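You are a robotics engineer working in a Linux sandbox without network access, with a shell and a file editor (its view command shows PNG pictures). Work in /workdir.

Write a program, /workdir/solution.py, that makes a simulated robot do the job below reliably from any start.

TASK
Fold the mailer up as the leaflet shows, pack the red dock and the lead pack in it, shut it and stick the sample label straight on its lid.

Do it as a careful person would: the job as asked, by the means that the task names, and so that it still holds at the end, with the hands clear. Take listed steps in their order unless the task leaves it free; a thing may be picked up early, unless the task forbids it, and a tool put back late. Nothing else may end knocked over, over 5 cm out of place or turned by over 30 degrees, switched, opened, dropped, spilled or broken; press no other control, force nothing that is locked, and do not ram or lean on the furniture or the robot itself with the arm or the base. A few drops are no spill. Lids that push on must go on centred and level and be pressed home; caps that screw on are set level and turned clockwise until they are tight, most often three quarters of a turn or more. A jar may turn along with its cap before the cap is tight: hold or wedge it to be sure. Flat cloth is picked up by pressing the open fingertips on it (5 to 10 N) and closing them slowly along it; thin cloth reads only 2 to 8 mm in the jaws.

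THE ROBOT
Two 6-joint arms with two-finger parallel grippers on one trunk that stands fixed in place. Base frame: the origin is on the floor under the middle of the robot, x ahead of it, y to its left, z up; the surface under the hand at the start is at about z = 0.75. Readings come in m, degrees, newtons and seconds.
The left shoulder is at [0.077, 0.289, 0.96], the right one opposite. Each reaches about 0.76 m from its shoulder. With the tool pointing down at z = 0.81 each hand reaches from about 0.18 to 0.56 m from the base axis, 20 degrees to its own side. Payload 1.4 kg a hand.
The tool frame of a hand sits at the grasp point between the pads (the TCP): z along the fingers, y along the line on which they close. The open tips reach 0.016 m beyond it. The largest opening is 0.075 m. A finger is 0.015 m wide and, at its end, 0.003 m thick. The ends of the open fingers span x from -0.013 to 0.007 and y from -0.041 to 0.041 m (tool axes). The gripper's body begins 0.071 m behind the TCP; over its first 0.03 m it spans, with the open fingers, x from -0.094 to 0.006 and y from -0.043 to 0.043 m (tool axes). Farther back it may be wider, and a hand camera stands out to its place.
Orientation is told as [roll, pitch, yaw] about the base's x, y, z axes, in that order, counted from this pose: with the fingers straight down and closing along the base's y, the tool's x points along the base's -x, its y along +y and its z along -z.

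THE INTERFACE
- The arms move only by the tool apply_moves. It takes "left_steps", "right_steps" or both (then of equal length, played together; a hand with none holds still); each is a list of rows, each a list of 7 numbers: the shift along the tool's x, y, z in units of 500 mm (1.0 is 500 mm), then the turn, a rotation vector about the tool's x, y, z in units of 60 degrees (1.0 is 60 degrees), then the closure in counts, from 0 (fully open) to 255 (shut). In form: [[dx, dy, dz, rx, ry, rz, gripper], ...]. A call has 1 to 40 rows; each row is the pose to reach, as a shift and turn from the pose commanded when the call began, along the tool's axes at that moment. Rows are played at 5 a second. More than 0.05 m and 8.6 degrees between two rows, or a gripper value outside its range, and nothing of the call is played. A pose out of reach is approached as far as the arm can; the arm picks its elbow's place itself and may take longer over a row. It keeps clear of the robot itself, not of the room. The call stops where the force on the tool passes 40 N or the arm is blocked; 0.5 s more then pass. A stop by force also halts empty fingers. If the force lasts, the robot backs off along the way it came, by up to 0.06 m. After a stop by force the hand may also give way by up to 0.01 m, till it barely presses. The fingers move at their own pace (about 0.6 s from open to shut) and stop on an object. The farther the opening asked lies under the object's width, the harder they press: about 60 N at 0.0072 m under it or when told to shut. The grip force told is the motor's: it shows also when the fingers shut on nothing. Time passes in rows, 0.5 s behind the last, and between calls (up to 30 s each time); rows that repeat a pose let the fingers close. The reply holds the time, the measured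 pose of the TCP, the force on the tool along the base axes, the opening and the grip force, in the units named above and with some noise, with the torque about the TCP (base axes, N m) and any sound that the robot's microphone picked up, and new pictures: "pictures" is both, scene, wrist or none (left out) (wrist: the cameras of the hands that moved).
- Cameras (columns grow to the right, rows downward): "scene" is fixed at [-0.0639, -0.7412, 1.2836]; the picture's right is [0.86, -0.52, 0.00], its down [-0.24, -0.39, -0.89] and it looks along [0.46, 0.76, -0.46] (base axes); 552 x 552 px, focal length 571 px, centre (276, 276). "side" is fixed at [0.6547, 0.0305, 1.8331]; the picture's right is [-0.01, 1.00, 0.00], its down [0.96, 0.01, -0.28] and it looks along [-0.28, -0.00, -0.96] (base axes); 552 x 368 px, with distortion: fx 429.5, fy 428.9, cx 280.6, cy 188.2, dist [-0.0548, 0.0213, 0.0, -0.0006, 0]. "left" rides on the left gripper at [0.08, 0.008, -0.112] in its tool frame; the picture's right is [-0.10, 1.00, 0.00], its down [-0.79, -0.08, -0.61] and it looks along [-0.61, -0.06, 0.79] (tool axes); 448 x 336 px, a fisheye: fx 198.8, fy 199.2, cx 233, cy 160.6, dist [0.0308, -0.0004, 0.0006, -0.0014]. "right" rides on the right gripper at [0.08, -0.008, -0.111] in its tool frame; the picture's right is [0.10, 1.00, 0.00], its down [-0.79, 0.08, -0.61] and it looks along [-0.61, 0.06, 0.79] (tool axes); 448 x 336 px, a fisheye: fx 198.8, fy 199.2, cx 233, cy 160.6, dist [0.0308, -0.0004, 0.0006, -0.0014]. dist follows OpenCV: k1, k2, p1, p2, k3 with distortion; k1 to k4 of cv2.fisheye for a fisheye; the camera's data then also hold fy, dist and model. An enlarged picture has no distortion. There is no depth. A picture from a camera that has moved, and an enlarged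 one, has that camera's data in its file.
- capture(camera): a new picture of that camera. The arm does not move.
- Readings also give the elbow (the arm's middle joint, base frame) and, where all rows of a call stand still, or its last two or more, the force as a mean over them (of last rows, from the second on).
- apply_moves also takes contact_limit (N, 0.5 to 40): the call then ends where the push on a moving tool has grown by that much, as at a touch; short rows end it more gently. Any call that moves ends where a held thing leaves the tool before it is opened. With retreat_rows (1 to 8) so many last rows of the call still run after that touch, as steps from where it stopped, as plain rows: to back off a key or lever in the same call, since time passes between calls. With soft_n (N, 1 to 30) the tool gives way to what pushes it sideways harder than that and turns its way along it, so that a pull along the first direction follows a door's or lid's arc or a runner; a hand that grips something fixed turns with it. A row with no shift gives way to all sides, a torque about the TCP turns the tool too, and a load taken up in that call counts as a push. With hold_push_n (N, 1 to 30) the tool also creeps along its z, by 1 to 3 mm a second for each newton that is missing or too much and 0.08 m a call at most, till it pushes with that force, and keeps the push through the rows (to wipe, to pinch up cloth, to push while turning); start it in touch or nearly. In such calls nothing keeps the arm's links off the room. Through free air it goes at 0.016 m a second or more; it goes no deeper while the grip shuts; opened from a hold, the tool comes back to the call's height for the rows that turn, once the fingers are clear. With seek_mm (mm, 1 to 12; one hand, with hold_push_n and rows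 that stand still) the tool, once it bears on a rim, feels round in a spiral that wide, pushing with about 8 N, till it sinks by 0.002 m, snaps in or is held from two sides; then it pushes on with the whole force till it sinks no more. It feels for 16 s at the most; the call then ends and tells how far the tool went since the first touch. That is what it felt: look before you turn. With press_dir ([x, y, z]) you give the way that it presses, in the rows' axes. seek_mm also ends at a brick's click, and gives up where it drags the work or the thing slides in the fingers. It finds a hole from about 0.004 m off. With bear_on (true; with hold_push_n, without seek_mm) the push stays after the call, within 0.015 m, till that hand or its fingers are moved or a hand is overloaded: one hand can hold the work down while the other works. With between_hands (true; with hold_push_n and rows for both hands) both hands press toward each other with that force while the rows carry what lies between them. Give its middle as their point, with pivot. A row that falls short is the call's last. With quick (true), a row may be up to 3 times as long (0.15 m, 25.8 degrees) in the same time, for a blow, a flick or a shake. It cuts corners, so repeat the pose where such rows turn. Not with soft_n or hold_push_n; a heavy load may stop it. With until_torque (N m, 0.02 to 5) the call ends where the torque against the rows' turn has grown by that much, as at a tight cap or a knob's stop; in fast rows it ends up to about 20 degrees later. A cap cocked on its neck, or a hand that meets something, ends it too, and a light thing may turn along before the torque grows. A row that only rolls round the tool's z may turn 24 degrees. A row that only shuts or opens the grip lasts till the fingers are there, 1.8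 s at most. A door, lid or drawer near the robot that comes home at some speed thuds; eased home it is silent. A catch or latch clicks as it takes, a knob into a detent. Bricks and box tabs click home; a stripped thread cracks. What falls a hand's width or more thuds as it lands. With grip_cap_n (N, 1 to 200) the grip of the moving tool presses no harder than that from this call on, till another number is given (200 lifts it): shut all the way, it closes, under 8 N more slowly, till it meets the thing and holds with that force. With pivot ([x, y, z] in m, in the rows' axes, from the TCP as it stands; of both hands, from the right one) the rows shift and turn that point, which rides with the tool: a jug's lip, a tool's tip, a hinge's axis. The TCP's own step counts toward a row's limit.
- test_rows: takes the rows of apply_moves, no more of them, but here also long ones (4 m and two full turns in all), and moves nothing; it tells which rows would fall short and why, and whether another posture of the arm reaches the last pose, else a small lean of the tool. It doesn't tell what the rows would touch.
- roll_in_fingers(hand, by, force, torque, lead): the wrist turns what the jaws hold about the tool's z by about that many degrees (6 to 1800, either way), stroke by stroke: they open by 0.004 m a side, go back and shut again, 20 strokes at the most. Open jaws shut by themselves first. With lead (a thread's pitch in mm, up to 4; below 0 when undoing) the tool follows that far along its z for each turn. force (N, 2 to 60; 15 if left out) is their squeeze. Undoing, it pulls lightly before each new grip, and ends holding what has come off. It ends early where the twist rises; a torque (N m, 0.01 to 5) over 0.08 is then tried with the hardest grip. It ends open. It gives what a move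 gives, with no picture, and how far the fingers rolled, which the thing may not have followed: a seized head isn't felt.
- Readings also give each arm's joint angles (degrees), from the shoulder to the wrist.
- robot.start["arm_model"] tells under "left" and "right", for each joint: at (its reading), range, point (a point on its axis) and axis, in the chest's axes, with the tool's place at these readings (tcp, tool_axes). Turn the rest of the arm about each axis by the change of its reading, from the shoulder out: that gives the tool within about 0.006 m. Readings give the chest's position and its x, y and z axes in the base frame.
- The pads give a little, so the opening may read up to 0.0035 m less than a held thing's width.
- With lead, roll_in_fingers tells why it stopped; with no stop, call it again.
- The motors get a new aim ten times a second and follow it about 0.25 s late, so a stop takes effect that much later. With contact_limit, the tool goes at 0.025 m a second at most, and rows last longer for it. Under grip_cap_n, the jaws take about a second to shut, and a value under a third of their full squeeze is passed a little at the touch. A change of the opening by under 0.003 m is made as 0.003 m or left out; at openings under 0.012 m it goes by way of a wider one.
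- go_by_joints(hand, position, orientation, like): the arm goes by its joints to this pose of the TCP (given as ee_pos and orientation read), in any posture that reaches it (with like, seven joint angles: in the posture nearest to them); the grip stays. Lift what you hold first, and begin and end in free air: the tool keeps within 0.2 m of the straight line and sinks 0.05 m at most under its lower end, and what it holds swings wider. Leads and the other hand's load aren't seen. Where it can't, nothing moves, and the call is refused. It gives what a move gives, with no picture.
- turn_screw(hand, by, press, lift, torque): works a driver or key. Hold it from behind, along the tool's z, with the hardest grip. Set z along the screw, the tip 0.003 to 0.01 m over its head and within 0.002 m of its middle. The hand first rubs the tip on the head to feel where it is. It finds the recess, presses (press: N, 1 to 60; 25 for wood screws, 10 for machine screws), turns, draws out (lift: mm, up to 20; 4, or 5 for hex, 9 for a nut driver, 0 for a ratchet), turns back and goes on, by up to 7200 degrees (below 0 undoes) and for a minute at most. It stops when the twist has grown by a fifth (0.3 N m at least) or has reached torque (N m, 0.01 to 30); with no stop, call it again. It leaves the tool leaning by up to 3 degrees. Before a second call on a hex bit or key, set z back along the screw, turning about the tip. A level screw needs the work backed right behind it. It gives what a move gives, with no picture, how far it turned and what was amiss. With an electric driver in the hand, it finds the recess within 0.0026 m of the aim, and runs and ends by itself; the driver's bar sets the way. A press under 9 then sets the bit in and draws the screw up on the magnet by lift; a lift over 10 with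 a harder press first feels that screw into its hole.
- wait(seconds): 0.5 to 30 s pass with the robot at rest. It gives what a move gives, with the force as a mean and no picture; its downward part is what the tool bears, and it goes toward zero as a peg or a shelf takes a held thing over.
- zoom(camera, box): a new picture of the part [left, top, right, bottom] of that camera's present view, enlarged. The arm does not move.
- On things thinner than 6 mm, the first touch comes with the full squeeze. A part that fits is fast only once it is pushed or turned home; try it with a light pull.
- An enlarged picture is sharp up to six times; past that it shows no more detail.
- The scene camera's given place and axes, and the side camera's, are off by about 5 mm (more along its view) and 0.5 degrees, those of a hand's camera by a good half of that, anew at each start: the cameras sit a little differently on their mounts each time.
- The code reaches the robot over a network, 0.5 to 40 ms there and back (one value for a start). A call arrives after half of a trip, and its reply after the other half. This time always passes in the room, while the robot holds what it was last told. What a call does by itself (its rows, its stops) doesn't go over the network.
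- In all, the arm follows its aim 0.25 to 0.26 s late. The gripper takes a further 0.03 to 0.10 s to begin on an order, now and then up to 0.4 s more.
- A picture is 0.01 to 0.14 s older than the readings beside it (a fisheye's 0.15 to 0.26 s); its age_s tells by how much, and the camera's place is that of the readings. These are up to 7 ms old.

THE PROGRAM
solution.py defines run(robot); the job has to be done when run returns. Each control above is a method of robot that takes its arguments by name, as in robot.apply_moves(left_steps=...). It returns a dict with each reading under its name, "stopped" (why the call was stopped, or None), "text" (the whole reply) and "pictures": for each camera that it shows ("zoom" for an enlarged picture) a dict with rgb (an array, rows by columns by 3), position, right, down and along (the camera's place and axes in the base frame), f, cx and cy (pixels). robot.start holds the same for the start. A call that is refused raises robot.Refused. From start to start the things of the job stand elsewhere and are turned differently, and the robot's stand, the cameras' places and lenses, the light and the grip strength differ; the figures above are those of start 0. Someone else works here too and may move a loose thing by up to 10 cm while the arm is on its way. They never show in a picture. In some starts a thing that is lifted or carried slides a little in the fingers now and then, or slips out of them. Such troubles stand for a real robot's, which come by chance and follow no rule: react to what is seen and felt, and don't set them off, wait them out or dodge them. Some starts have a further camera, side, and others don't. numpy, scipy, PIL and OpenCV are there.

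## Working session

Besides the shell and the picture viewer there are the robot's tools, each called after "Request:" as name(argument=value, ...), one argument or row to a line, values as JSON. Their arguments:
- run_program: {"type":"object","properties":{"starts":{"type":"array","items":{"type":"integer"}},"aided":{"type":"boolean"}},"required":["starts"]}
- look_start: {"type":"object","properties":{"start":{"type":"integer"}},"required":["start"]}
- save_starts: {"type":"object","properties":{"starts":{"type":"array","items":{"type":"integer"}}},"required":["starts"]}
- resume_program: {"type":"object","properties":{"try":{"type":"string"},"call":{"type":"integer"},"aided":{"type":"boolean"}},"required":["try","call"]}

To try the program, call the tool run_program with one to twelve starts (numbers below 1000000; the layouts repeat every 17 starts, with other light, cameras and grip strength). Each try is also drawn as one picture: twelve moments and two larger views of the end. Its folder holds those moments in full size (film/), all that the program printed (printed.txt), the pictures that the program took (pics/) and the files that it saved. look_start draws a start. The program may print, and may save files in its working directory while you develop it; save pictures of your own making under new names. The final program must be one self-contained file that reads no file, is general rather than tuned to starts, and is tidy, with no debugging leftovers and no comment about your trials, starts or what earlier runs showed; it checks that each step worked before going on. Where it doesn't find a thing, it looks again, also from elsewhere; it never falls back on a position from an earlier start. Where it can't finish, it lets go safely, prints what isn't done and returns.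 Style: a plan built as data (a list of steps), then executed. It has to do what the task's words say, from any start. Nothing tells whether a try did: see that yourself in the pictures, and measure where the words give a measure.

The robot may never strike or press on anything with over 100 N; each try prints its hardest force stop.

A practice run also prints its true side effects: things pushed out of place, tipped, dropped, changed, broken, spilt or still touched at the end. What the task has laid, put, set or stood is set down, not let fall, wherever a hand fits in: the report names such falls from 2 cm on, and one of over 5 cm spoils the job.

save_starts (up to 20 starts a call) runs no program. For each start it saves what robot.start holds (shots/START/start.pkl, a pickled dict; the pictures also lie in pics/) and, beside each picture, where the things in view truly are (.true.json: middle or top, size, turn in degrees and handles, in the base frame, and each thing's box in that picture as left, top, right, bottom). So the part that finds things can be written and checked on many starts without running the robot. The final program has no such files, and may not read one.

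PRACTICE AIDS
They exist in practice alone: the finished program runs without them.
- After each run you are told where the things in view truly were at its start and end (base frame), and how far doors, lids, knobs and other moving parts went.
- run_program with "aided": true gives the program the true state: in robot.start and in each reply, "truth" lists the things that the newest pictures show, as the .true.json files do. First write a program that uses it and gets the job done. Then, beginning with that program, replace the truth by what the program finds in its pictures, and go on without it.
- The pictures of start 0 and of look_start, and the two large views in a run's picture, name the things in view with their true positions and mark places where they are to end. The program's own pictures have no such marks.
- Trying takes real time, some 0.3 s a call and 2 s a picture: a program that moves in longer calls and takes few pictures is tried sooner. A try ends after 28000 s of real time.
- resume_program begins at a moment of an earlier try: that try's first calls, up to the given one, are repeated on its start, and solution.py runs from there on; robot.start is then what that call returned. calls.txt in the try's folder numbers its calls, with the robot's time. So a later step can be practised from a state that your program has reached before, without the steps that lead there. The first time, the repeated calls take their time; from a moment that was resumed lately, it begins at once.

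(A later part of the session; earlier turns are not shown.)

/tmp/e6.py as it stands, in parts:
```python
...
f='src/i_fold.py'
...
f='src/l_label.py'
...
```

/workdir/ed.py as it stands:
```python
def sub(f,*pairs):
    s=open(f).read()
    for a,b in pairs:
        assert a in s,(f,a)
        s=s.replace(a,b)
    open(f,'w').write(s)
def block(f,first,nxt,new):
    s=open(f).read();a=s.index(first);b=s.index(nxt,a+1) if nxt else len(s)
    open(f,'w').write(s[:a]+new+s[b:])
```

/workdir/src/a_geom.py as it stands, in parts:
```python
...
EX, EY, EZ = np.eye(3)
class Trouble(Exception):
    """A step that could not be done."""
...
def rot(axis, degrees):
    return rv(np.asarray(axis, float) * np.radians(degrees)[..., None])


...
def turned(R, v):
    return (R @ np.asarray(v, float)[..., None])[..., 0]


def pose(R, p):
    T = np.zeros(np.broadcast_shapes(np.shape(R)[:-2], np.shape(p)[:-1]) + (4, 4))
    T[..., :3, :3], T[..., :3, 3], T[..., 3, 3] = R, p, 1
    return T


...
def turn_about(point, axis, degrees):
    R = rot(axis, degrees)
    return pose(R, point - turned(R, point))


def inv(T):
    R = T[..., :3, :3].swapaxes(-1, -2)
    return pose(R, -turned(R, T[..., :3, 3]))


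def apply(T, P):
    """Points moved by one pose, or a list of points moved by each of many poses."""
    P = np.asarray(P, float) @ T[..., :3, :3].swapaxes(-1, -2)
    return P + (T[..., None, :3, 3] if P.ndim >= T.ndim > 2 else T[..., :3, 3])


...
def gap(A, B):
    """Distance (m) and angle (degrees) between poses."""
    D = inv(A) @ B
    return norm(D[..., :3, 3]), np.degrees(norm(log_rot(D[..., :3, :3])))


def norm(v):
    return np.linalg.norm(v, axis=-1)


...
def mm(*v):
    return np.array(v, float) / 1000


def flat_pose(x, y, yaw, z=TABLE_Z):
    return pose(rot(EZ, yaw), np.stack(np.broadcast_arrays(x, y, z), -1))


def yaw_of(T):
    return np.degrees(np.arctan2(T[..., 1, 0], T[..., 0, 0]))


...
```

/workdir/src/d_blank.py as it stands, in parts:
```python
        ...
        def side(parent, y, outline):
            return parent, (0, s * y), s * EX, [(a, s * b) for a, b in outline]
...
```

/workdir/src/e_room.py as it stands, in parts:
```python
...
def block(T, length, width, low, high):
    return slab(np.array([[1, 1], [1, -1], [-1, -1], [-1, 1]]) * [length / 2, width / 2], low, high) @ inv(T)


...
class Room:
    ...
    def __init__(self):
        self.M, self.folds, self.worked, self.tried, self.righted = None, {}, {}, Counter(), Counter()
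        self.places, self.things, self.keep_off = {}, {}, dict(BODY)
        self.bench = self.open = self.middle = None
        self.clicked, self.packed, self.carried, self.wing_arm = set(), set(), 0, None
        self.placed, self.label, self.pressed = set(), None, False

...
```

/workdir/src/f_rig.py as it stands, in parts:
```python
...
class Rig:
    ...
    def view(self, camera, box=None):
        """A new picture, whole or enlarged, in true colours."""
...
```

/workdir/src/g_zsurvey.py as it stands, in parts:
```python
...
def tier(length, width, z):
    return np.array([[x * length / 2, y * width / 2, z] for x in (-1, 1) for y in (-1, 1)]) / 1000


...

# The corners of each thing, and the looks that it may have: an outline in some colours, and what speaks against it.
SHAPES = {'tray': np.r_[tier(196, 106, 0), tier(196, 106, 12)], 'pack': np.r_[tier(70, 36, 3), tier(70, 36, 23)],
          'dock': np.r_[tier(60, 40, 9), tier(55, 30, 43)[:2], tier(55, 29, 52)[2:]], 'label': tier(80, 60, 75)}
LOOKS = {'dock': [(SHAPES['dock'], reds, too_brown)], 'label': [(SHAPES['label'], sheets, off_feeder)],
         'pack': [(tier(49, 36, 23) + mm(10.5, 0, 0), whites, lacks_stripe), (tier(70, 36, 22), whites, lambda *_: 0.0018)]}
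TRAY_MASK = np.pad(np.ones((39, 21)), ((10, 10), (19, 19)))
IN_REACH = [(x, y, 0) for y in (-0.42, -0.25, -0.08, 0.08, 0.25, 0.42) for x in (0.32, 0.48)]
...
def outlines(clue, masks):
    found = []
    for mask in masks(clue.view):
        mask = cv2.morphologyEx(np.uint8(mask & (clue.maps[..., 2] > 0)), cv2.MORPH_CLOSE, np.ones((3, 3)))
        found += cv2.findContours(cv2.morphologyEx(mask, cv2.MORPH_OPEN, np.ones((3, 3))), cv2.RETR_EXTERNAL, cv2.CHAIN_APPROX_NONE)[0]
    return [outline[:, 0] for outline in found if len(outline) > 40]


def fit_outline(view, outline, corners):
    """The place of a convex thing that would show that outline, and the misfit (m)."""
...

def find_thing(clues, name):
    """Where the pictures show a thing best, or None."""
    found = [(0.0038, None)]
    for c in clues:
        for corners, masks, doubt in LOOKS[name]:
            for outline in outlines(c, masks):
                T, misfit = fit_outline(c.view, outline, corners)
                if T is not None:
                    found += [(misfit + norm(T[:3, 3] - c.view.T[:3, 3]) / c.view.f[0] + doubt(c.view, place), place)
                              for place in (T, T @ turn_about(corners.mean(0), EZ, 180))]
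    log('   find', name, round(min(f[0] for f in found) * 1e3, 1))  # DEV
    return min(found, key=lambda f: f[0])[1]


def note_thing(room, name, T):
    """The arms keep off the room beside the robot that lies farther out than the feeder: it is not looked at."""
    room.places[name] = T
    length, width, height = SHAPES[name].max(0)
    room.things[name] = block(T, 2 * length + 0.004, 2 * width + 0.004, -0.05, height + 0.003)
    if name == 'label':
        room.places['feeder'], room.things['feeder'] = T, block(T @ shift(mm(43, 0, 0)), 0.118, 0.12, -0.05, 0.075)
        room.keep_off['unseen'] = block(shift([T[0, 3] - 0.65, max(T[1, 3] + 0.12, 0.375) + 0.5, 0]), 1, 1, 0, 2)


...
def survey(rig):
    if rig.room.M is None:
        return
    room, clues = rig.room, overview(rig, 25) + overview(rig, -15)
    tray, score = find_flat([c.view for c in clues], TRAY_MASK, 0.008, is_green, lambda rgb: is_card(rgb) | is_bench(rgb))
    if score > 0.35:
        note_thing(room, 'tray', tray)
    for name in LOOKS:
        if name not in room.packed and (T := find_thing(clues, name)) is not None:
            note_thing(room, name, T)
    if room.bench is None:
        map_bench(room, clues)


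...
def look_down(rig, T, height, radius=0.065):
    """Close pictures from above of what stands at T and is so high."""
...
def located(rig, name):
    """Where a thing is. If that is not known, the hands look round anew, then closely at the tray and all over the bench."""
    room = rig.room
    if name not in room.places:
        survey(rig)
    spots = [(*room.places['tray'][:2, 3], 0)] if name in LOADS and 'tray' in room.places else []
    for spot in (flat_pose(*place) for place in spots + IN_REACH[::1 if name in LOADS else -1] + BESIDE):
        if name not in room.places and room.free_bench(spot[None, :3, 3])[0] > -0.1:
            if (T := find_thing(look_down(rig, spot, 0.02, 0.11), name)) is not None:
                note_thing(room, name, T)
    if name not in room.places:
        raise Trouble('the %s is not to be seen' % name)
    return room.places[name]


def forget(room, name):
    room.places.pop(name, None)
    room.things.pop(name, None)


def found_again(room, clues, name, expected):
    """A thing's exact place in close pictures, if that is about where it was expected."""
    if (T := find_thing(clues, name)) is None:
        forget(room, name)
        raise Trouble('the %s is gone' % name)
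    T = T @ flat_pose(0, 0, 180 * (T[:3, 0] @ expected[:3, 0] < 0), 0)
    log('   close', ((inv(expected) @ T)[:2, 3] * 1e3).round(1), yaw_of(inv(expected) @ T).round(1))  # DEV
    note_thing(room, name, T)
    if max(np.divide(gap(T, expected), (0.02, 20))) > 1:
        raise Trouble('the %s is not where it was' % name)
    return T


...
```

```bash
cd /workdir && cat > /tmp/e.py <<'E'
from ed import *
sub('src/e_room.py',('''        self.placed, self.label, self.pressed = set(), None, False''','''        self.placed, self.fallen, self.label, self.pressed = set(), set(), None, False'''))
sub('src/g_zsurvey.py',
('''# The corners of each thing, and the looks that it may have: an outline in some colours, and what speaks against it.
''','''def featureless(*_):
    return 0.0018


# The corners of each thing, and the looks that it may have: how far it has rolled over, an outline in some colours, and what speaks against it.
'''),
('''LOOKS = {'dock': [(SHAPES['dock'], reds, too_brown)], 'label': [(SHAPES['label'], sheets, off_feeder)],
         'pack': [(tier(49, 36, 23) + mm(10.5, 0, 0), whites, lacks_stripe), (tier(70, 36, 22), whites, lambda *_: 0.0018)]}
''','''LOOKS = {'dock': [(roll, SHAPES['dock'], reds, too_brown) for roll in (0, 98, -98)], 'label': [(0, SHAPES['label'], sheets, off_feeder)],
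         'pack': [(0, tier(49, 36, 23) + mm(10.5, 0, 0), whites, lacks_stripe), (0, tier(70, 36, 22), whites, featureless),
                  (90, SHAPES['pack'][1::2], whites, featureless)]}
'''),
('''def find_thing(clues, name):
    """Where the pictures show a thing best, or None."""
    found = [(0.0038, None)]
    for c in clues:
        for corners, masks, doubt in LOOKS[name]:
            for outline in outlines(c, masks):
                T, misfit = fit_outline(c.view, outline, corners)
                if T is not None:
                    found += [(misfit + norm(T[:3, 3] - c.view.T[:3, 3]) / c.view.f[0] + doubt(c.view, place), place)
''','''def rolled(name, roll):
    """How a thing lies that has rolled so far about its long side."""
    _, y, z = turned(rot(EX, roll), SHAPES[name]).T
    return pose(rot(EX, roll), [0, -y.mean(), bool(roll) * (0.002 - z.min())])


def level(name, T):
    """The level frame under the middle of a thing, and its length, width and height as it lies."""
    corners = apply(T, SHAPES[name])
    under = flat_pose(*corners.mean(0)[:2], yaw_of(T))
    return under, abs(apply(inv(under), corners)).max(0) * [2, 2, 1]


def find_thing(room, clues, name):
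    """Where the pictures show a thing best, or None. Only what has fallen may have rolled over."""
    found = [(0.0038, None)]
    for roll, corners, masks, doubt in LOOKS[name]:
        corners = apply(rolled(name, roll), corners)
        for c in clues if name in room.fallen or not roll else []:
            for outline in outlines(c, masks):
                T, misfit = fit_outline(c.view, outline, corners)
                if T is not None:
                    found += [(misfit + norm(T[:3, 3] - c.view.T[:3, 3]) / c.view.f[0] + doubt(c.view, place), place @ rolled(name, roll))
'''),
('''    room.places[name] = T
    length, width, height = SHAPES[name].max(0)
    room.things[name] = block(T, 2 * length + 0.004, 2 * width + 0.004, -0.05, height + 0.003)
''','''    room.places[name], (under, (length, width, height)) = T, level(name, T)
    room.things[name] = block(under, length + 0.004, width + 0.004, -0.05, height + 0.003)
'''),
('''(T := find_thing(clues, name)) is not None:
            note_thing''','''(T := find_thing(room, clues, name)) is not None:
            note_thing'''),
('''find_thing(look_down(''','''find_thing(room, look_down('''),
('''    """A thing's exact place in close pictures, if that is about where it was expected."""
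    if (T := find_thing(clues, name)) is None:
        forget(room, name)
        raise Trouble('the %s is gone' % name)
    T = T @ flat_pose(0, 0, 180 * (T[:3, 0] @ expected[:3, 0] < 0), 0)
''','''    """A thing's exact place in close pictures, if it lies about as it was expected."""
    if (T := find_thing(room, clues, name)) is None:
        forget(room, name)
        raise Trouble('the %s is gone' % name)
    rolled_over = abs(T[2, 2] - room.places[name][2, 2]) > 0.5
    note_thing(room, name, turn_about(level(name, T)[0][:3, 3], EZ, 180 * (T[:3, 0] @ expected[:3, 0] < 0)) @ T)
    T = level(name, room.places[name])[0]
'''),
('''    note_thing(room, name, T)
    if max(np.divide(gap(T, expected)''','''    if rolled_over or max(np.divide(gap(T, expected)'''))
E
PYTHONPATH=. python3 /tmp/e.py; sed -n '/def found_again/,/^def nearest/p' src/g_zsurvey.py; sed -n 41,58p src/a_geom.py; sed -n 20,75p src/j_lid.py | grep -v DEV;  grep -n "def handles" -A12 src/i_fold.py
```

```text
def found_again(room, clues, name, expected):
    """A thing's exact place in close pictures, if it lies about as it was expected."""
    if (T := find_thing(room, clues, name)) is None:
        forget(room, name)
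        raise Trouble('the %s is gone' % name)
    rolled_over = abs(T[2, 2] - room.places[name][2, 2]) > 0.5
    note_thing(room, name, turn_about(level(name, T)[0][:3, 3], EZ, 180 * (T[:3, 0] @ expected[:3, 0] < 0)) @ T)
    T = level(name, room.places[name])[0]
    log('   close', ((inv(expected) @ T)[:2, 3] * 1e3).round(1), yaw_of(inv(expected) @ T).round(1))  # DEV
    if rolled_over or max(np.divide(gap(T, expected), (0.02, 20))) > 1:
        raise Trouble('the %s is not where it was' % name)
    return T


def nearest_arm(rig, T):
def turned(R, v):
    return (R @ np.asarray(v, float)[..., None])[..., 0]


def pose(R, p):
    T = np.zeros(np.broadcast_shapes(np.shape(R)[:-2], np.shape(p)[:-1]) + (4, 4))
    T[..., :3, :3], T[..., :3, 3], T[..., 3, 3] = R, p, 1
    return T


def shift(p):
    return pose(np.eye(3), p)


def turn_about(point, axis, degrees):
    R = rot(axis, degrees)
    return pose(R, point - turned(R, point))



def crease_wing(rig, side, peak=165):
    """One fingertip pushes the wing over while the other finger passes behind the lid and backs it."""
    room, s, arm, wing, strokes = rig.room, SIDE[side], rig.arms[side], 'wing ' + side, []
    rest, lid = room.folds[wing], panel_pose(room, 'lid')
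    corner = apply(lid, mm(170, s * (WING_Y + 1), 0))
    for camera in (EX, -EX):
        axes = lid[:3, :3] @ rot(s * EX, 20) @ pointing(rot(EZ, -15 * s) @ (-s * EY), camera)
        finger = np.sign(axes[:, 1] @ lid[:3, 2])

        def at(angle, r, slack, push=0.0, fold=None, **more):
            face = on_face(room, wing, mm(170, s * (WING_Y + r), 0), {wing: angle})
            span = finger * axes[:, 1] @ (face['point'] - corner)
            return key(axes=axes, opening=span + slack / 1000, push=-s * push * EY, folds={wing: fold or angle}, finger=finger, half=PAD, **face, **more)
        work = [at(a, r, slack, push, ways=EY) for a, r, slack, push in
                [(58, 42, 24, 1), (78, 41, 20, 1.8), (98, 40, 14, 2.4), (118, 38, 4, 2.6), (142, 37, 0, 2), (peak, 36, 0, 0.5)] if a > rest + 5]
        parts = ([at(min(rest - 12, 68), 42, 30, fold=rest, back=back) for back in (0.06, 0.015)], [], work,
                 [at(125, 37, 4), at(75, 38, 16, fold=92), at(72, 38, 16, fold=92, back=0.04, step=0.014)])
        strokes.append(Stroke(arm, room.M, parts, ([12 * axes[:, 1]], ()), (wing, 'lid'), reach=0.07))
    perform(rig, strokes, steadying(rig) if room.packed else holding(rig, (15, 10), (8, 15)), dwell=4)


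def across_lid(camera, lean):
    """Axes of a hand that closes from front to back, and which of its fingers is the rear one."""
    axes = pointing(rot(-EY, lean) @ -EZ, camera)
    return axes, np.sign(axes[0, 1])


def steadying(rig):
    """The other hand's fingers lie across the side wall on its side during a stroke."""
    def hold(stroke):
        arm = rig.other(stroke.arm)
        return best_of([bearing(stroke, arm, mm(-30, arm.s * 70, 64), pointing([0.3, -0.85 * arm.s, -0.5], camera), 13, np.diag([7, 12, 12]))
                        for camera in (EX, -EX)], rig.room)
    return hold


def standing(arm, room, peak=36):
    """The hand comes under the lid from the side and pushes it over."""
    return pressing(arm, room, 'lid', lambda _: mm(190, arm.s * 40, 0), peak, 2.0,
                    lambda angle: pointing([0.15, -0.85 * arm.s, np.interp(angle, [-60, 10], [-0.4, -0.8])], -EX), freedom=0.3, beside=['wing ' + arm.hand])


def stand_lid(rig):
    perform(rig, [standing(arm, rig.room) for arm in rig.arms.values()], steadying(rig), dwell=4)


SHUT_LID = dict.fromkeys(('lid', 'tuck', 'wing left', 'wing right'), 90.0)
# Shutting the lid: its angle, how far the hand leans toward the robot, and how far it lags behind the lid's arc (mm).
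SHUTTING = [(12, 0, 0), (24, 4, 1), (38, 17, 4), (50, 29, 8), (57, 35, 11), (62, 37, 12)]


def shutting(arm, room, camera):
    """The open jaws ride on the lid's front corner: one fingertip keeps the tuck in against the wings, the other finger brings the lid down.

318:def handles(rig):
319-    """The raised panels that a hand can move the mailer by."""
320-    return [(arm, panel, spot) for arm in rig.arms.values()
321-            for panel, spot, least in (('front', mm(-96, arm.s * 28, 0.8), 35), ('wing ' + arm.hand, mm(170, arm.s * 104, 0.8), 26))
322-            if not arm.load and rig.room.folds[panel] > least and rig.room.folds['lid' if panel == 'front' else 'back'] < 15]
323-
324-
325-def freeing(room):
326-    """The first move of a mailer whose edge may lie under the tray: straight away from it, or the tray would swing along."""
327-    rim = placed_edges(all_poses(room.M, room.folds), slice(None))[0]
328-    if 'tray' not in room.things or (apart := slab_distances(room.things['tray'][None], rim)[0]).min() > 0.006:
329-        return []
330-    return [shift(0.018 * unit((rim[apart.argmin()] - room.places['tray'][:3, 3]) * [1, 1, 0]) @ room.M[:3, :3])]
```

```bash
cd /workdir && ls src && wc -l src/* && cat src/k_pack.py
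```

```text
a_geom.py
b_kin.py
c_cam.py
d_blank.py
e_room.py
f_rig.py
g_acalib.py
g_track.py
g_zsurvey.py
h_stroke.py
i_fold.py
j_lid.py
k_pack.py
l_label.py
p_plan.py
   129 src/a_geom.py
   110 src/b_kin.py
    96 src/c_cam.py
   136 src/d_blank.py
    96 src/e_room.py
   300 src/f_rig.py
   108 src/g_acalib.py
   316 src/g_track.py
   252 src/g_zsurvey.py
   185 src/h_stroke.py
   558 src/i_fold.py
   113 src/j_lid.py
   134 src/k_pack.py
   201 src/l_label.py
   142 src/p_plan.py
  2876 total


# ---------------------------------------------------------------- packing
# Where the fingertips take a thing, its width there, the force of the grip, and its seat in the mailer.
Load = namedtuple('Load', 'spot width force seat')
LOADS = {'pack': Load(mm(-10, 0, 10), 0.036, 14, mm(3, -24, 0)), 'dock': Load(mm(-11, 0, 25), 0.04, 25, mm(3, 26, 0))}
PACKING_LEAN = 26


def taking(arm, T, name, lean):
    load = LOADS[name]

    def at(height, slack, **more):
        return key(load.spot + height * EZ, rot(-EY, lean) @ DOWN, load.width + slack, half=NO_PUSH, **more)
    parts = ([at(0.075, 0.024)], [at(0.04, 0.024, step=0.012), at(0, 0.024)], [], [at(0.02, -0.01), at(0.085, -0.01, step=0.014)])
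    return Stroke(arm, T, parts, ([6 * EX], ()), (name, 'tray', 'bench'), reach=0.045)


def take(rig, name):
    """The hand looks at the thing from right above it, and takes it across its short side, leaning as it must in the mailer if it can."""
    room, load, T = rig.room, LOADS[name], located(rig, name)
    room.things.pop(name, None)
    for lean in (PACKING_LEAN, 12, 38, -2, 50, -16):
        if (stroke := best_of([taking(arm, T @ flat_pose(0, 0, turn, 0), name, lean) for arm in rig.arms.values() for turn in (0, 180)], room)).tight < 0.8:
            break
    else:
        forget(room, name)
        raise NoRoom('no hand gets at the ' + name)
    arm = stroke.arm
    log('   plan', arm.hand, lean, round(stroke.tight, 2), stroke.x.round(1))  # DEV
    rig.clear_way(rig.other(arm), stroke.bodies())
    stroke.come(rig)
    stroke.frame = found_again(room, close_up(rig, arm, apply(T, load.spot * EZ)), name, stroke.frame)
    stroke.meet(rig)
    rig.settle(arm, 0.0025, 1)
    rig.grip(arm, load.width - 0.01, load.force)
    arm.load, arm.load_line = (name, lean), apply(inv(arm.goal) @ stroke.frame, [mm(x, 0, 0) + load.spot * EZ for x in (-20, 0, 20)])
    forget(room, name)
    stroke.leave(rig)
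    check_load(rig, arm)


def check_load(rig, arm):
    rig.flush()
    name = arm.load[0]
    log('   load', round(arm.width * 1e3, 1), rig.reply[arm.hand + '_gripper_force'])  # DEV
    if arm.width < arm.opening + 0.002:
        arm.load = None
        rig.grip(arm, OPEN)
        raise Trouble('the %s is not in the hand' % name)


def carrier(rig, name):
    return next((arm for arm in rig.arms.values() if arm.load and arm.load[0] == name), None)


def putting(arm, T, name, lean):
    """The thing comes in from the side, is set down and let go."""
    load = LOADS[name]

    def at(height, slack=-0.01, aside=0, **more):
        return key(load.spot + [0, aside, height], rot(-EY, lean) @ DOWN, load.width + slack, half=NO_PUSH, **more)
    parts = ([at(0.088, aside=0.12 * arm.s * (lean == PACKING_LEAN)), at(0.085, step=0.02)], [at(0.012, step=0.012)], [at(-0.004, step=0.004)],
             [at(-0.002, 0.009), at(-0.002, 0.009), at(0.085, 0.009, step=0.014)])
    return Stroke(arm, T, parts, ([1 * EX], ()), ('bench',), sure=0.5)


def packing(arm, room, name):
    return putting(arm, room.M @ shift(LOADS[name].seat), name, PACKING_LEAN)


def putting_aside(arm, room):
    """Puts the load on a free place of the bench that the hand reaches at ease, turned away from its shoulder."""
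    yaw, reach = (v.ravel() for v in np.meshgrid(np.arange(-60, 61, 5), np.arange(0.3, 0.46, 0.03)))
    T = flat_pose(*CHAIN[arm.hand][0][0, :2], yaw) @ shift(reach[:, None] * EX)
    slabs = np.array([BODY['trunk'], *room.things.values(), block(room.M @ shift(0.05 * EX), 0.24, 0.2, 0, 0.1)])
    free = np.minimum(room.free_bench(T[:, :3, 3]), slab_distances(slabs, T[:, :3, 3]).min(0))
    bare = copy.copy(room)
    bare.M = None
    tight = np.max([stroke.tightness(np.zeros((len(T), 1)), bare, moves=T).max(0)
                    for stroke in (putting(arm, np.eye(4), *arm.load), taking(arm, np.eye(4), arm.load[0], PACKING_LEAN))], 0)
    return putting(arm, T[(np.minimum(free, 0.075) - abs(yaw) / 6000 - 0.03 * tight ** 4).argmax()], *arm.load)


def set_down(rig, stroke, into_mailer=False):
    arm, name = stroke.arm, stroke.arm.load[0]
    log('   plan', arm.hand, round(stroke.tight, 2), stroke.x.round(1))  # DEV
    rig.clear_way(rig.other(arm), stroke.bodies())
    stroke.come(rig)
    check_load(rig, arm)
    if into_mailer:
        stroke.sight(rig)
    stroke.meet(rig)
    if not stroke.work(rig):
        raise Trouble('the %s does not go down' % name)
    arm.load = None
    stroke.leave(rig)
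    note_thing(rig.room, name, stroke.frame)
    rig.grip(arm, OPEN)


def pack(rig, name):
    """A thing that had to be taken with another lean is first set down where it can be taken anew."""
    if not carrier(rig, name):
        take(rig, name)
    room, arm = rig.room, carrier(rig, name)
    if arm.load[1] != PACKING_LEAN:
        return set_down(rig, putting_aside(arm, room).choose(room))
    stroke = packing(arm, room, name).choose(room)
    if stroke.tight < 0.9 or not make_room(rig, [stroke], stroke.tight):
        set_down(rig, stroke, True)


def look_inside(rig):
    """Notes what lies in its place in the mailer, clear of the wings and the tuck."""
    look(rig)
    room, clues = rig.room, look_down(rig, rig.room.M, 0.02)
    for name in LOADS:
        if not carrier(rig, name) and (T := find_thing(clues, name)) is not None and gap(T, room.M)[0] < 0.15:
            log('   inside', name, ((inv(room.M) @ T)[:2, 3] * 1e3).round(1), yaw_of(inv(room.M) @ T).round(1))  # DEV
            note_thing(room, name, T)
            room.packed.discard(name)
            if (abs(apply(inv(room.M) @ T, SHAPES[name]) - mm(11, 0, 0))[:, :2] < mm(50, 63)).all():
                room.packed.add(name)
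                forget(room, name)


def look_at_lid(rig):
    """The open box's rim can pass for a shut lid, but not while the dock is to be seen."""
    room = rig.room
    look(rig)
    if room.folds['lid'] > 80 and find_thing(look_down(rig, room.M, 0.02), 'dock') is not None:
        room.folds['lid'], room.worked = 0.0, dict(SHUT_LID)
        look(rig)
```

```bash
cd /workdir && cat src/p_plan.py && cat exp/dev.py && cat exp/k1.py && cat mk.sh dr.sh
```

```text
# ---------------------------------------------------------------- the plan
# A step is tried till what its check has seen shows it done. Within a stage, a step that has come undone is done again.
Step = namedtuple('Step', 'stage name act arguments done tries check', defaults=[look])


def within_reach(room):
    return from_shoulders(room.M) < 0.65 + 0.015 * room.tried['push the blank within reach']


def bent(*names, by):
    return lambda room: max(room.folds[name] for name in names) > by


def ears_begun(room, end):
    return max(room.folds[end + ' ear ' + side] for side in SIDE) > 25


def front_stands(room):
    return room.folds['front'] > (68 if room.folds['back'] > 20 else 78) or ears_begun(room, 'front')


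def back_stands(room):
    return room.folds['back'] > 66 or ears_begun(room, 'back')


def folded_in(end, side):
    """An ear that stands out over its flap holds it down, unless the walls can still give way."""
    def done(room):
        least = 83 if room.clicked and room.tried['fold in the %s %s ear' % (side, end)] < 5 else 76
        return room.folds['%s ear %s' % (end, side)] > (least if room.folds['outer ' + side] < 20 else 60)
    return done


def kinked(side):
    return lambda room: room.folds['top ' + side] + room.folds['inner ' + side] > 14


def upright(end):
    """Less is asked of a wall after each time that it was straightened."""
    return lambda room: room.folds[end] > 85 - 8 * room.righted[end] ** 2 or room.clicked


def locked(side):
    return lambda room: side in room.clicked


def placed(purpose):
    return lambda room: purpose.__name__ in room.placed or room.carried >= 3


def packed(name):
    return lambda room: name in room.packed


PLAN = [
    Step('setup', 'find the blank', calibrate, (), lambda room: room.M is not None, 5, survey),
    Step('setup', 'push the blank within reach', shove_blank, (), within_reach, 2, survey),
    Step('walls', 'raise the front wall', raise_front, (), bent('front', by=35), 14),
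    Step('walls', 'set the front wall upright', overfold_front, (), front_stands, 6),
    Step('walls', 'lift a wing', lift_wing, (), bent('wing left', 'wing right', 'back', by=31), 14),
    Step('walls', 'raise the back wall', raise_back, (), back_stands, 7),
    *[Step('walls', 'fold in the %s %s ear' % (side, end), fold_ear, (end, side), folded_in(end, side), 9) for end in ('back', 'front') for side in SIDE],
    *[step for side in ('right', 'left') for step in (
        Step('walls', 'kink the %s flap' % side, kink_side, (side,), kinked(side), 10),
        *[Step('walls', 'straighten the %s wall' % end, right_wall, (end,), upright(end), 20) for end in ('front', 'back')],
        Step('walls', 'roll in the %s wall' % side, roll_side, (side,), locked(side), 7))],
    Step('flaps', 'bend the tuck', bend_tuck, (), bent('tuck', by=50), 4),
    *[step for side in SIDE for step in (
        Step('flaps', 'bend the %s wing' % side, bend_wing, (side,), bent('wing ' + side, by=30), 4),
        Step('flaps', 'crease the %s wing' % side, crease_wing, (side,), bent('wing ' + side, by=84), 4))],
    Step('placing', 'place the mailer for packing', place_mailer, (to_pack,), placed(to_pack), 3),
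    *[Step('packing', 'pack the ' + name, pack, (name,), packed(name), 6, look_inside) for name in LOADS],
    *[Step('packing', 'crease the %s wing anew' % side, crease_wing, (side,), bent('wing ' + side, by=84), 3) for side in SIDE],
    Step('placing anew', 'place the mailer for the label', place_mailer, (to_finish,), placed(to_finish), 3),
    Step('lid', 'stand the lid up', stand_lid, (), bent('lid', by=-8), 3),
    Step('lid', 'shut the lid', shut_lid, (), bent('lid', by=84), 3, look_at_lid),
    Step('label', 'stick the label on', stick_label, (), lambda room: room.label is not None, 4, look_at_label),
    Step('label', 'press the label down', press_label, (), lambda room: room.pressed and room.folds['lid'] > 86, 3, look_at_label),
]


def let_go(rig):
    """Draws both hands back from whatever they work on."""
    for arm in rig.arms.values():
        if arm.at_work:
            with contextlib.suppress(Trouble):
                draw_back(rig, arm)


def attempt(rig, step):
    """One try at a step, and its check. Moving the mailer to make room for it does not count as a try."""
    room, carried = rig.room, rig.room.carried
    if room.tried[step.name] >= step.tries:
        raise Trouble('no try to %s worked' % step.name)
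    STEP[0] = step.name; log('##', step.name)  # DEV
    try:
        step.act(rig, *step.arguments)
    except Trouble as trouble:
        print('While trying to %s: %s.' % (step.name, trouble))
        log('TROUBLE', trouble)  # DEV
        let_go(rig)
    room.tried[step.name] += room.carried <= carried
    step.check(rig)
    if room.carried > carried and len(room.clicked) < 2:
        survey(rig)


def execute(rig, plan):
    """Works through the plan stage by stage, and tells what is left undone."""
    for stage in dict.fromkeys(step.stage for step in plan):
        rig.room.carried = 0
        while step := next((step for step in plan if step.stage == stage and not step.done(rig.room)), None):
            try:
                attempt(rig, step)
            except Trouble as trouble:
                log('GIVEN UP', trouble)  # DEV
                return print('Stopped: %s. Not done: %s.' % (trouble, ', '.join(later.name for later in plan[plan.index(step):])))


def clear_hands(rig):
    """Puts down what a hand still holds, and takes both hands away."""
    let_go(rig)
    for arm in rig.arms.values():
        with contextlib.suppress(Trouble):
            if carrier(rig, 'label') is arm:
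                return_label(rig, arm)
            elif arm.load:
                set_down(rig, putting_aside(arm, rig.room).choose(rig.room))
    for arm in rig.arms.values():
        with contextlib.suppress(Trouble):
            rig.travel(arm, home_pose(arm))
            rig.flush()


def run(robot):
    rig = Rig(robot)
    try:
        execute(rig, PLAN)
    finally:
        clear_hands(rig)
import pickle, os
np.set_printoptions(precision=3, suppress=True, linewidth=170)
def wrap(degrees, period=360): return (degrees + period / 2) % period - period / 2
def save(name,img): cv2.imwrite(name+'.png',np.ascontiguousarray(img[...,::-1]))
def fzoom(rig,cn,p,rad,name=None):
    V=rig.fixed[cn]
    u,v=V.project(p);k=V.f[0]*rad/np.linalg.norm(p-V.T[:3,3]);a=V.size[0]/V.size[1]
    r=rig.call('zoom',camera=cn,box=[int(max(0,u-k*a)),int(max(0,v-k)),int(min(V.size[0],u+k*a)),int(min(V.size[1],v+k))])
    if name: save(name,r['pictures']['zoom']['rgb'])
    return r
SHORT={'front wall':'front','back wall':'back','lid':'lid','tuck flap':'tuck'}
for _s in SIDE:
    SHORT.update({_s+' front ear':'front ear '+_s,_s+' back ear':'back ear '+_s,_s+' lid wing':'wing '+_s,_s+' outer wall':'outer '+_s,_s+' wall top':'top '+_s,_s+' inner wall':'inner '+_s})
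def tfolds(r):
    return {SHORT.get(t['name'][7:],t['name']):t['now'] for t in r.get('truth',[]) if 'now' in t and t['name'].startswith('mailer')}
def tM(r):
    for t in r.get('truth',[]):
        if t['name']=='mailer': return t['centre'],t['yaw']+90,t['tilt']
def abbr(k): return ''.join(w[0] for w in k.split()).upper() if ' ' in k else k
def tstr(r): return ' '.join('%s=%.0f'%(abbr(k),v) for k,v in sorted(tfolds(r).items()) if abs(v)>0.7)+' M=%s'%(tM(r),)
SEEN={};LASTM=[None];FRESH=[{}]
class Counted:
    def __init__(s,robot,n=0): s.robot=robot;s.n=n;s.last='';s.start=robot.start;s.Refused=robot.Refused
    def __getattr__(s,k):
        f=getattr(s.robot,k)
        def g(**kw):
            s.n+=1;s.last=k;r=f(**kw);SEEN.update(tfolds(r));FRESH[0]={**({} if k=='apply_moves' else FRESH[0]),**tfolds(r)};LASTM[0]=true_M(r) if true_M(r) is not None else LASTM[0]
            return r
        return g
def slim(room):
    if room.bench is None: return room.__dict__
    if not os.path.exists('bench.pkl'): pickle.dump((room.bench,room.open),open('bench.pkl','wb'))
    return dict(room.__dict__,bench='file',open='file')
def state_of(rig,extra={}):
    rest={k:v for k,v in rig.__dict__.items() if k not in('robot','reply','arms','left','right','room','fixed','votes')}
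    fixed={k:{n:x for n,x in v.__dict__.items() if n not in('rgb','smooth')} for k,v in getattr(rig,'fixed',{}).items()}
    return pickle.dumps((rig.robot.n,{h:dict(a.__dict__,load=a.load and (a.load[0],tuple(a.load[1]) if a.load[0]=='label' else a.load[1])) for h,a in rig.arms.items()},fixed,extra,slim(rig.room),rest))
AUTO={};_call=Rig.call
def _logged(rig,name,**kw):
    r=_call(rig,name,**kw)
    if 'left_ee_pos' in r: AUTO[rig.robot.n]=state_of(rig)
    return r
Rig.call=_logged
def checkpoint(rig,name,**extra):
    rig.flush()
    if rig.robot.last not in('apply_moves','wait'): rig.wait(0.5)
    open('ck_%s.pkl'%name,'wb').write(state_of(rig,extra))
    log('CK',name,'call',rig.robot.n)
def load_state(path):
    if '@' in path: d,n=path.split('@');return pickle.loads(pickle.load(open('/workdir/runs/%s/auto.pkl'%d,'rb'))[int(n)])
    return pickle.load(open('/workdir/runs/'+path,'rb'))
def restore(robot,path):
    if ',' in path: path=min(path.split(','),key=lambda p:sum(norm(a['told'][:3,3]-robot.start[h+'_ee_pos']) for h,a in load_state(p)[1].items()))
    n,arms,fixed,extra,room,rest=load_state(path)
    if isinstance(room['bench'],str): room['bench'],room['open']=pickle.load(open('/workdir/runs/%s/bench.pkl'%re.split('[@/]',path)[0],'rb'))
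    rig=Rig(Counted(robot,n));rig.room.__dict__.update(room);rig.__dict__.update(rest)
    rig.room.packed=set(rig.room.packed);rig.room.placed=rig.room.placed if isinstance(rig.room.placed,set) else set()
    for h in arms: rig.arms[h].__dict__.update(arms[h])
    for a in rig.arms.values():
        if a.load and a.load[0]=='label': a.load=('label',Grasp(*(*a.load[1],0)[:3]))
    if rig.room.open is None and rig.room.bench is not None:
        r=rig.room;grid = BENCH_CORNER + BENCH_CELL * np.stack(np.meshgrid(np.arange(120), np.arange(200), [0], indexing='ij'), -1)[:, :, 0]
        r.open=depth_within((r.bench>0)|(np.max([r.free_bench(t*grid) for t in np.linspace(.3,1,15)],0)<.012))
        w=np.zeros(r.bench.shape,np.uint8);cv2.fillConvexPoly(w, cv2.convexHull(np.argwhere((r.bench>0).T)), 1)
        r.middle=min(grid[depth_within(w) > 0.08, :2], key=lambda spot: norm(spot - [0.375, 0]))
    if 'unseen' in room and 'keep_off' not in room: rig.room.keep_off['unseen']=room['unseen']
    if os.path.exists(f:='/workdir/runs/%s/leaflet.pkl'%path.split('@')[0]): rig.room.keep_off['leaflet']=pickle.load(open(f,'rb'))
    rig.fixed={}
    for k,d in fixed.items(): v=View.__new__(View);v.__dict__=d;rig.fixed[k]=v
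    return rig,extra
def true_M(r):
    T={t['name']:t for t in r.get('truth',[])}
    if 'mailer' not in T: return None
    c=T['mailer']['centre'];yaws=[T['mailer']['yaw']+90]
    for n,o in(('front wall',90),('back wall',-90),('left outer wall',0),('right outer wall',180)):
        if 'mailer '+n in T: a=T['mailer '+n]['axis'];yaws.append(yaws[0]+wrap(np.degrees(np.arctan2(a[1],a[0]))-o-yaws[0]))
    return flat_pose(c[0],c[1],np.mean(yaws))
def true_look(rig,expect={}):
    """aided stand-in for the cameras"""
    rig.flush();r=rig.reply if SEEN else rig.call('capture',camera='scene')
    if not r.get('truth'): rig.room.folds.update(expect);return
    f=SEEN;M=LASTM[0]
    rig.room.folds.update({**{k:0 for k in PANELS if k!="floor"},**rig.room.folds,**f})
    if M is not None:
        if not hasattr(rig,'tfix'): rig.tfix=inv(M)@rig.room.M;rig.tworld=rig.room.M@inv(M)
        rig.room.M=rig.tworld@M
    log('== @%d t%.0f'%(rig.robot.n,rig.reply['t']),' '.join('%s=%.0f'%(abbr(k),v) for k,v in sorted(rig.room.folds.items()) if abs(v)>1.5),'M',(rig.room.M[:2,3]*1e3).round(),round(float(yaw_of(rig.room.M)),1))
def hand_pose(p,fingers,camera):
    z=unit(fingers);x=unit(np.asarray(camera,float)-z*(z@np.asarray(camera,float)))
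    return pose(np.array([x,np.cross(z,x),z]).T,mm(*p))
def at(T,p): return pose(T[:3,:3],mm(*p))
def rel(M,a): return ((inv(M)@a.pose)[:3,3]*1e3).round(1)
WATCH=[]
def layout(i):
    import json,glob
    return {t['name']:t for f in glob.glob('/workdir/shots/%d/pics/*.true.json'%i) for t in json.load(open(f))['things']}
def true_things(rig):
    if "feeder" in rig.room.things: return
    """dev: obstacles of a start from the saved truth"""
    L=[layout(i) for i in range(17)]
    T=min(L,key=lambda T:norm(rig.room.M[:2,3]-T['mailer']['centre'][:2])+0.002*abs(yaw_of(rig.room.M)-T['mailer']['yaw']-90) if 'mailer' in T else 9)
    for n,m in(('red dock','dock'),('lead pack','pack'),('sample tray','tray'),('sample label','label')):
        if n in T: t=T[n];rig.room.things[m]=block(getattr(rig,'tworld',np.eye(4))@flat_pose(*t['centre'][:2],t['yaw']),*t['size'][:2],0,t['foot_top_z'][1]-TABLE_Z)
    t=T['sample label'];y=wrap(t['yaw']+90-yaw_of(rig.room.M),180)+yaw_of(rig.room.M)
    rig.room.things['feeder']=block(getattr(rig,'tworld',np.eye(4))@flat_pose(*t['centre'][:2],y)@shift(mm(40,0,0)),0.115,0.105,0,0.075)
def home(rig):
    for a in rig.arms.values():
        if gap(a.goal,home_pose(a))[0]>0.01: rig.travel(a,home_pose(a))
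def ang(rig,*names): f=SEEN;return '/'.join('%.0f'%f.get(n,-99) for n in names)
def why(st,room,others=None):
    """dev: tightness per key and kind"""
    arm=st.arm;log('why',arm.hand,st.x.round(1))
    for n,(k,T,push) in enumerate(zip(st.keys,st.poses(st.x[None]),st.pushes)):
        q=ik(arm.hand,T);b=arm_balls(arm.hand,q,k['opening']);led=q-arm.offset+give(arm.hand,q,push)
        tc=st.touching if st.meets<=n<len(st.keys)-1 else ();c=room.crowding(b,k['folds'],tc,st.reach)[0];w=''
        if c>0.4:
            bb=np.repeat(b,len(RADII),0);bb[~np.eye(len(RADII),dtype=bool)]=[0.4,0,2];cc=room.crowding(bb,k['folds'],tc,st.reach);j=cc.argmax();w='ball%d@%s'%(j,(apply(inv(room.M),b[0,j])*1e3).round())
        s=max(strain(q-arm.offset)[0],strain(led)[0]);o=others.crowding(b)[0] if others else 0
        if max(c,s,o)>0.4: log('  key',n,'room %.1f %s strain %.1f %s other %.1f'%(c,w,s,np.degrees(q[0]).round() if s>0.4 else '',o))
def log(*a):
    with open('log.txt','a') as f: print(*a,file=f)
def _one_thread():
    import ctypes
    cv2.setNumThreads(1)
        for f in('scipy_openblas_set_num_threads64_','scipy_openblas_set_num_threads','openblas_set_num_threads64_','openblas_set_num_threads'):
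            if hasattr(ctypes.CDLL(l),f): getattr(ctypes.CDLL(l),f)(1)
_one_thread()
def run(robot):
    import traceback
    try: main(robot)
    except Exception: log(''.join(l for l in traceback.format_exc().splitlines(True) if not l.strip().startswith(('~','^')))[-500:])
    pickle.dump(AUTO,open('auto.pkl','wb'))
STEP=['']
def dump(rig,name,clues,**more):
    pickle.dump(dict(views=[dict(c.view.__dict__,smooth=None) for c in clues],balls=np.concatenate([arm_balls(a.hand,ik(a.hand,a.pose),a.width) for a in rig.arms.values()]),room=rig.room.__dict__,seen=dict(SEEN),fresh=set(FRESH[0]),trueM=LASTM[0],step=STEP[0],**more),open('%s_%03d.pkl'%(name,rig.robot.n),'wb'))
def report(rig,sure=0,n=0):
    rig.wait(0.5);F=rig.room.folds;assert rig.reply['t']<TMAX[0]
    log('== @%d t%.0f q%.2f/%d'%(rig.robot.n,rig.reply['t'],sure,n),' '.join('%s=%.0f'%(abbr(k),v)+('(%.0f%s)'%(SEEN[k],'' if k in FRESH[0] else '?') if abs(SEEN.get(k,v)-v)>2.5 else '') for k,v in sorted(F.items()) if abs(v)>1.5 or abs(SEEN.get(k,0))>2.5),'M',*(rig.room.M[:2,3]*1e3).round().astype(int),round(float(yaw_of(rig.room.M))))
FILM=[];FILMED=[''];TMAX=[1e9]
def snap(rig,name=None):
    for cam in FILM*any(w in STEP[0] for w in FILMED):
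        if cam in rig.fixed: fzoom(rig,cam,apply(rig.room.M,mm(40,0,70)),0.16,'f%03d_%s'%(rig.robot.n,cam))
        elif cam in SIDE: save('f%03d_%s'%(rig.robot.n,cam),rig.call('capture',camera=cam)['pictures'][cam]['rgb'])
def main(robot):
    rig=restore(robot,RESUME)[0] if RESUME else Rig(Counted(robot))
    WATCH[:]=['front','back','wing left','wing right'];TMAX[0]=2600;FILM[:]=[];FILMED[:]=['shut','roll in the right']
    execute(rig,PLAN)
    clear_hands(rig);rig.wait(5);log('END',tstr(rig.reply),[(t['name'],t['centre'],t['yaw']) for t in rig.reply.get('truth',[]) if 'label' in t['name']])
#!/bin/bash
# ./mk.sh exp/x.py [RUN@call] : library + dev helpers + experiment
cd /workdir; cat src/[a-x]_*.py exp/dev.py $1 > solution.py; echo "RESUME='$2'" >> solution.py; python3 -m py_compile solution.py
#!/bin/bash
# dr.sh exp ck : build and dry-run
./mk.sh $1 $2; rm -f /tmp/dry/log.txt; python3 dry.py $2; grep -v '^     \|offset\|^  key\|^why\|feel' /tmp/dry/log.txt | tail -${3:-12} | cut -c1-150
```

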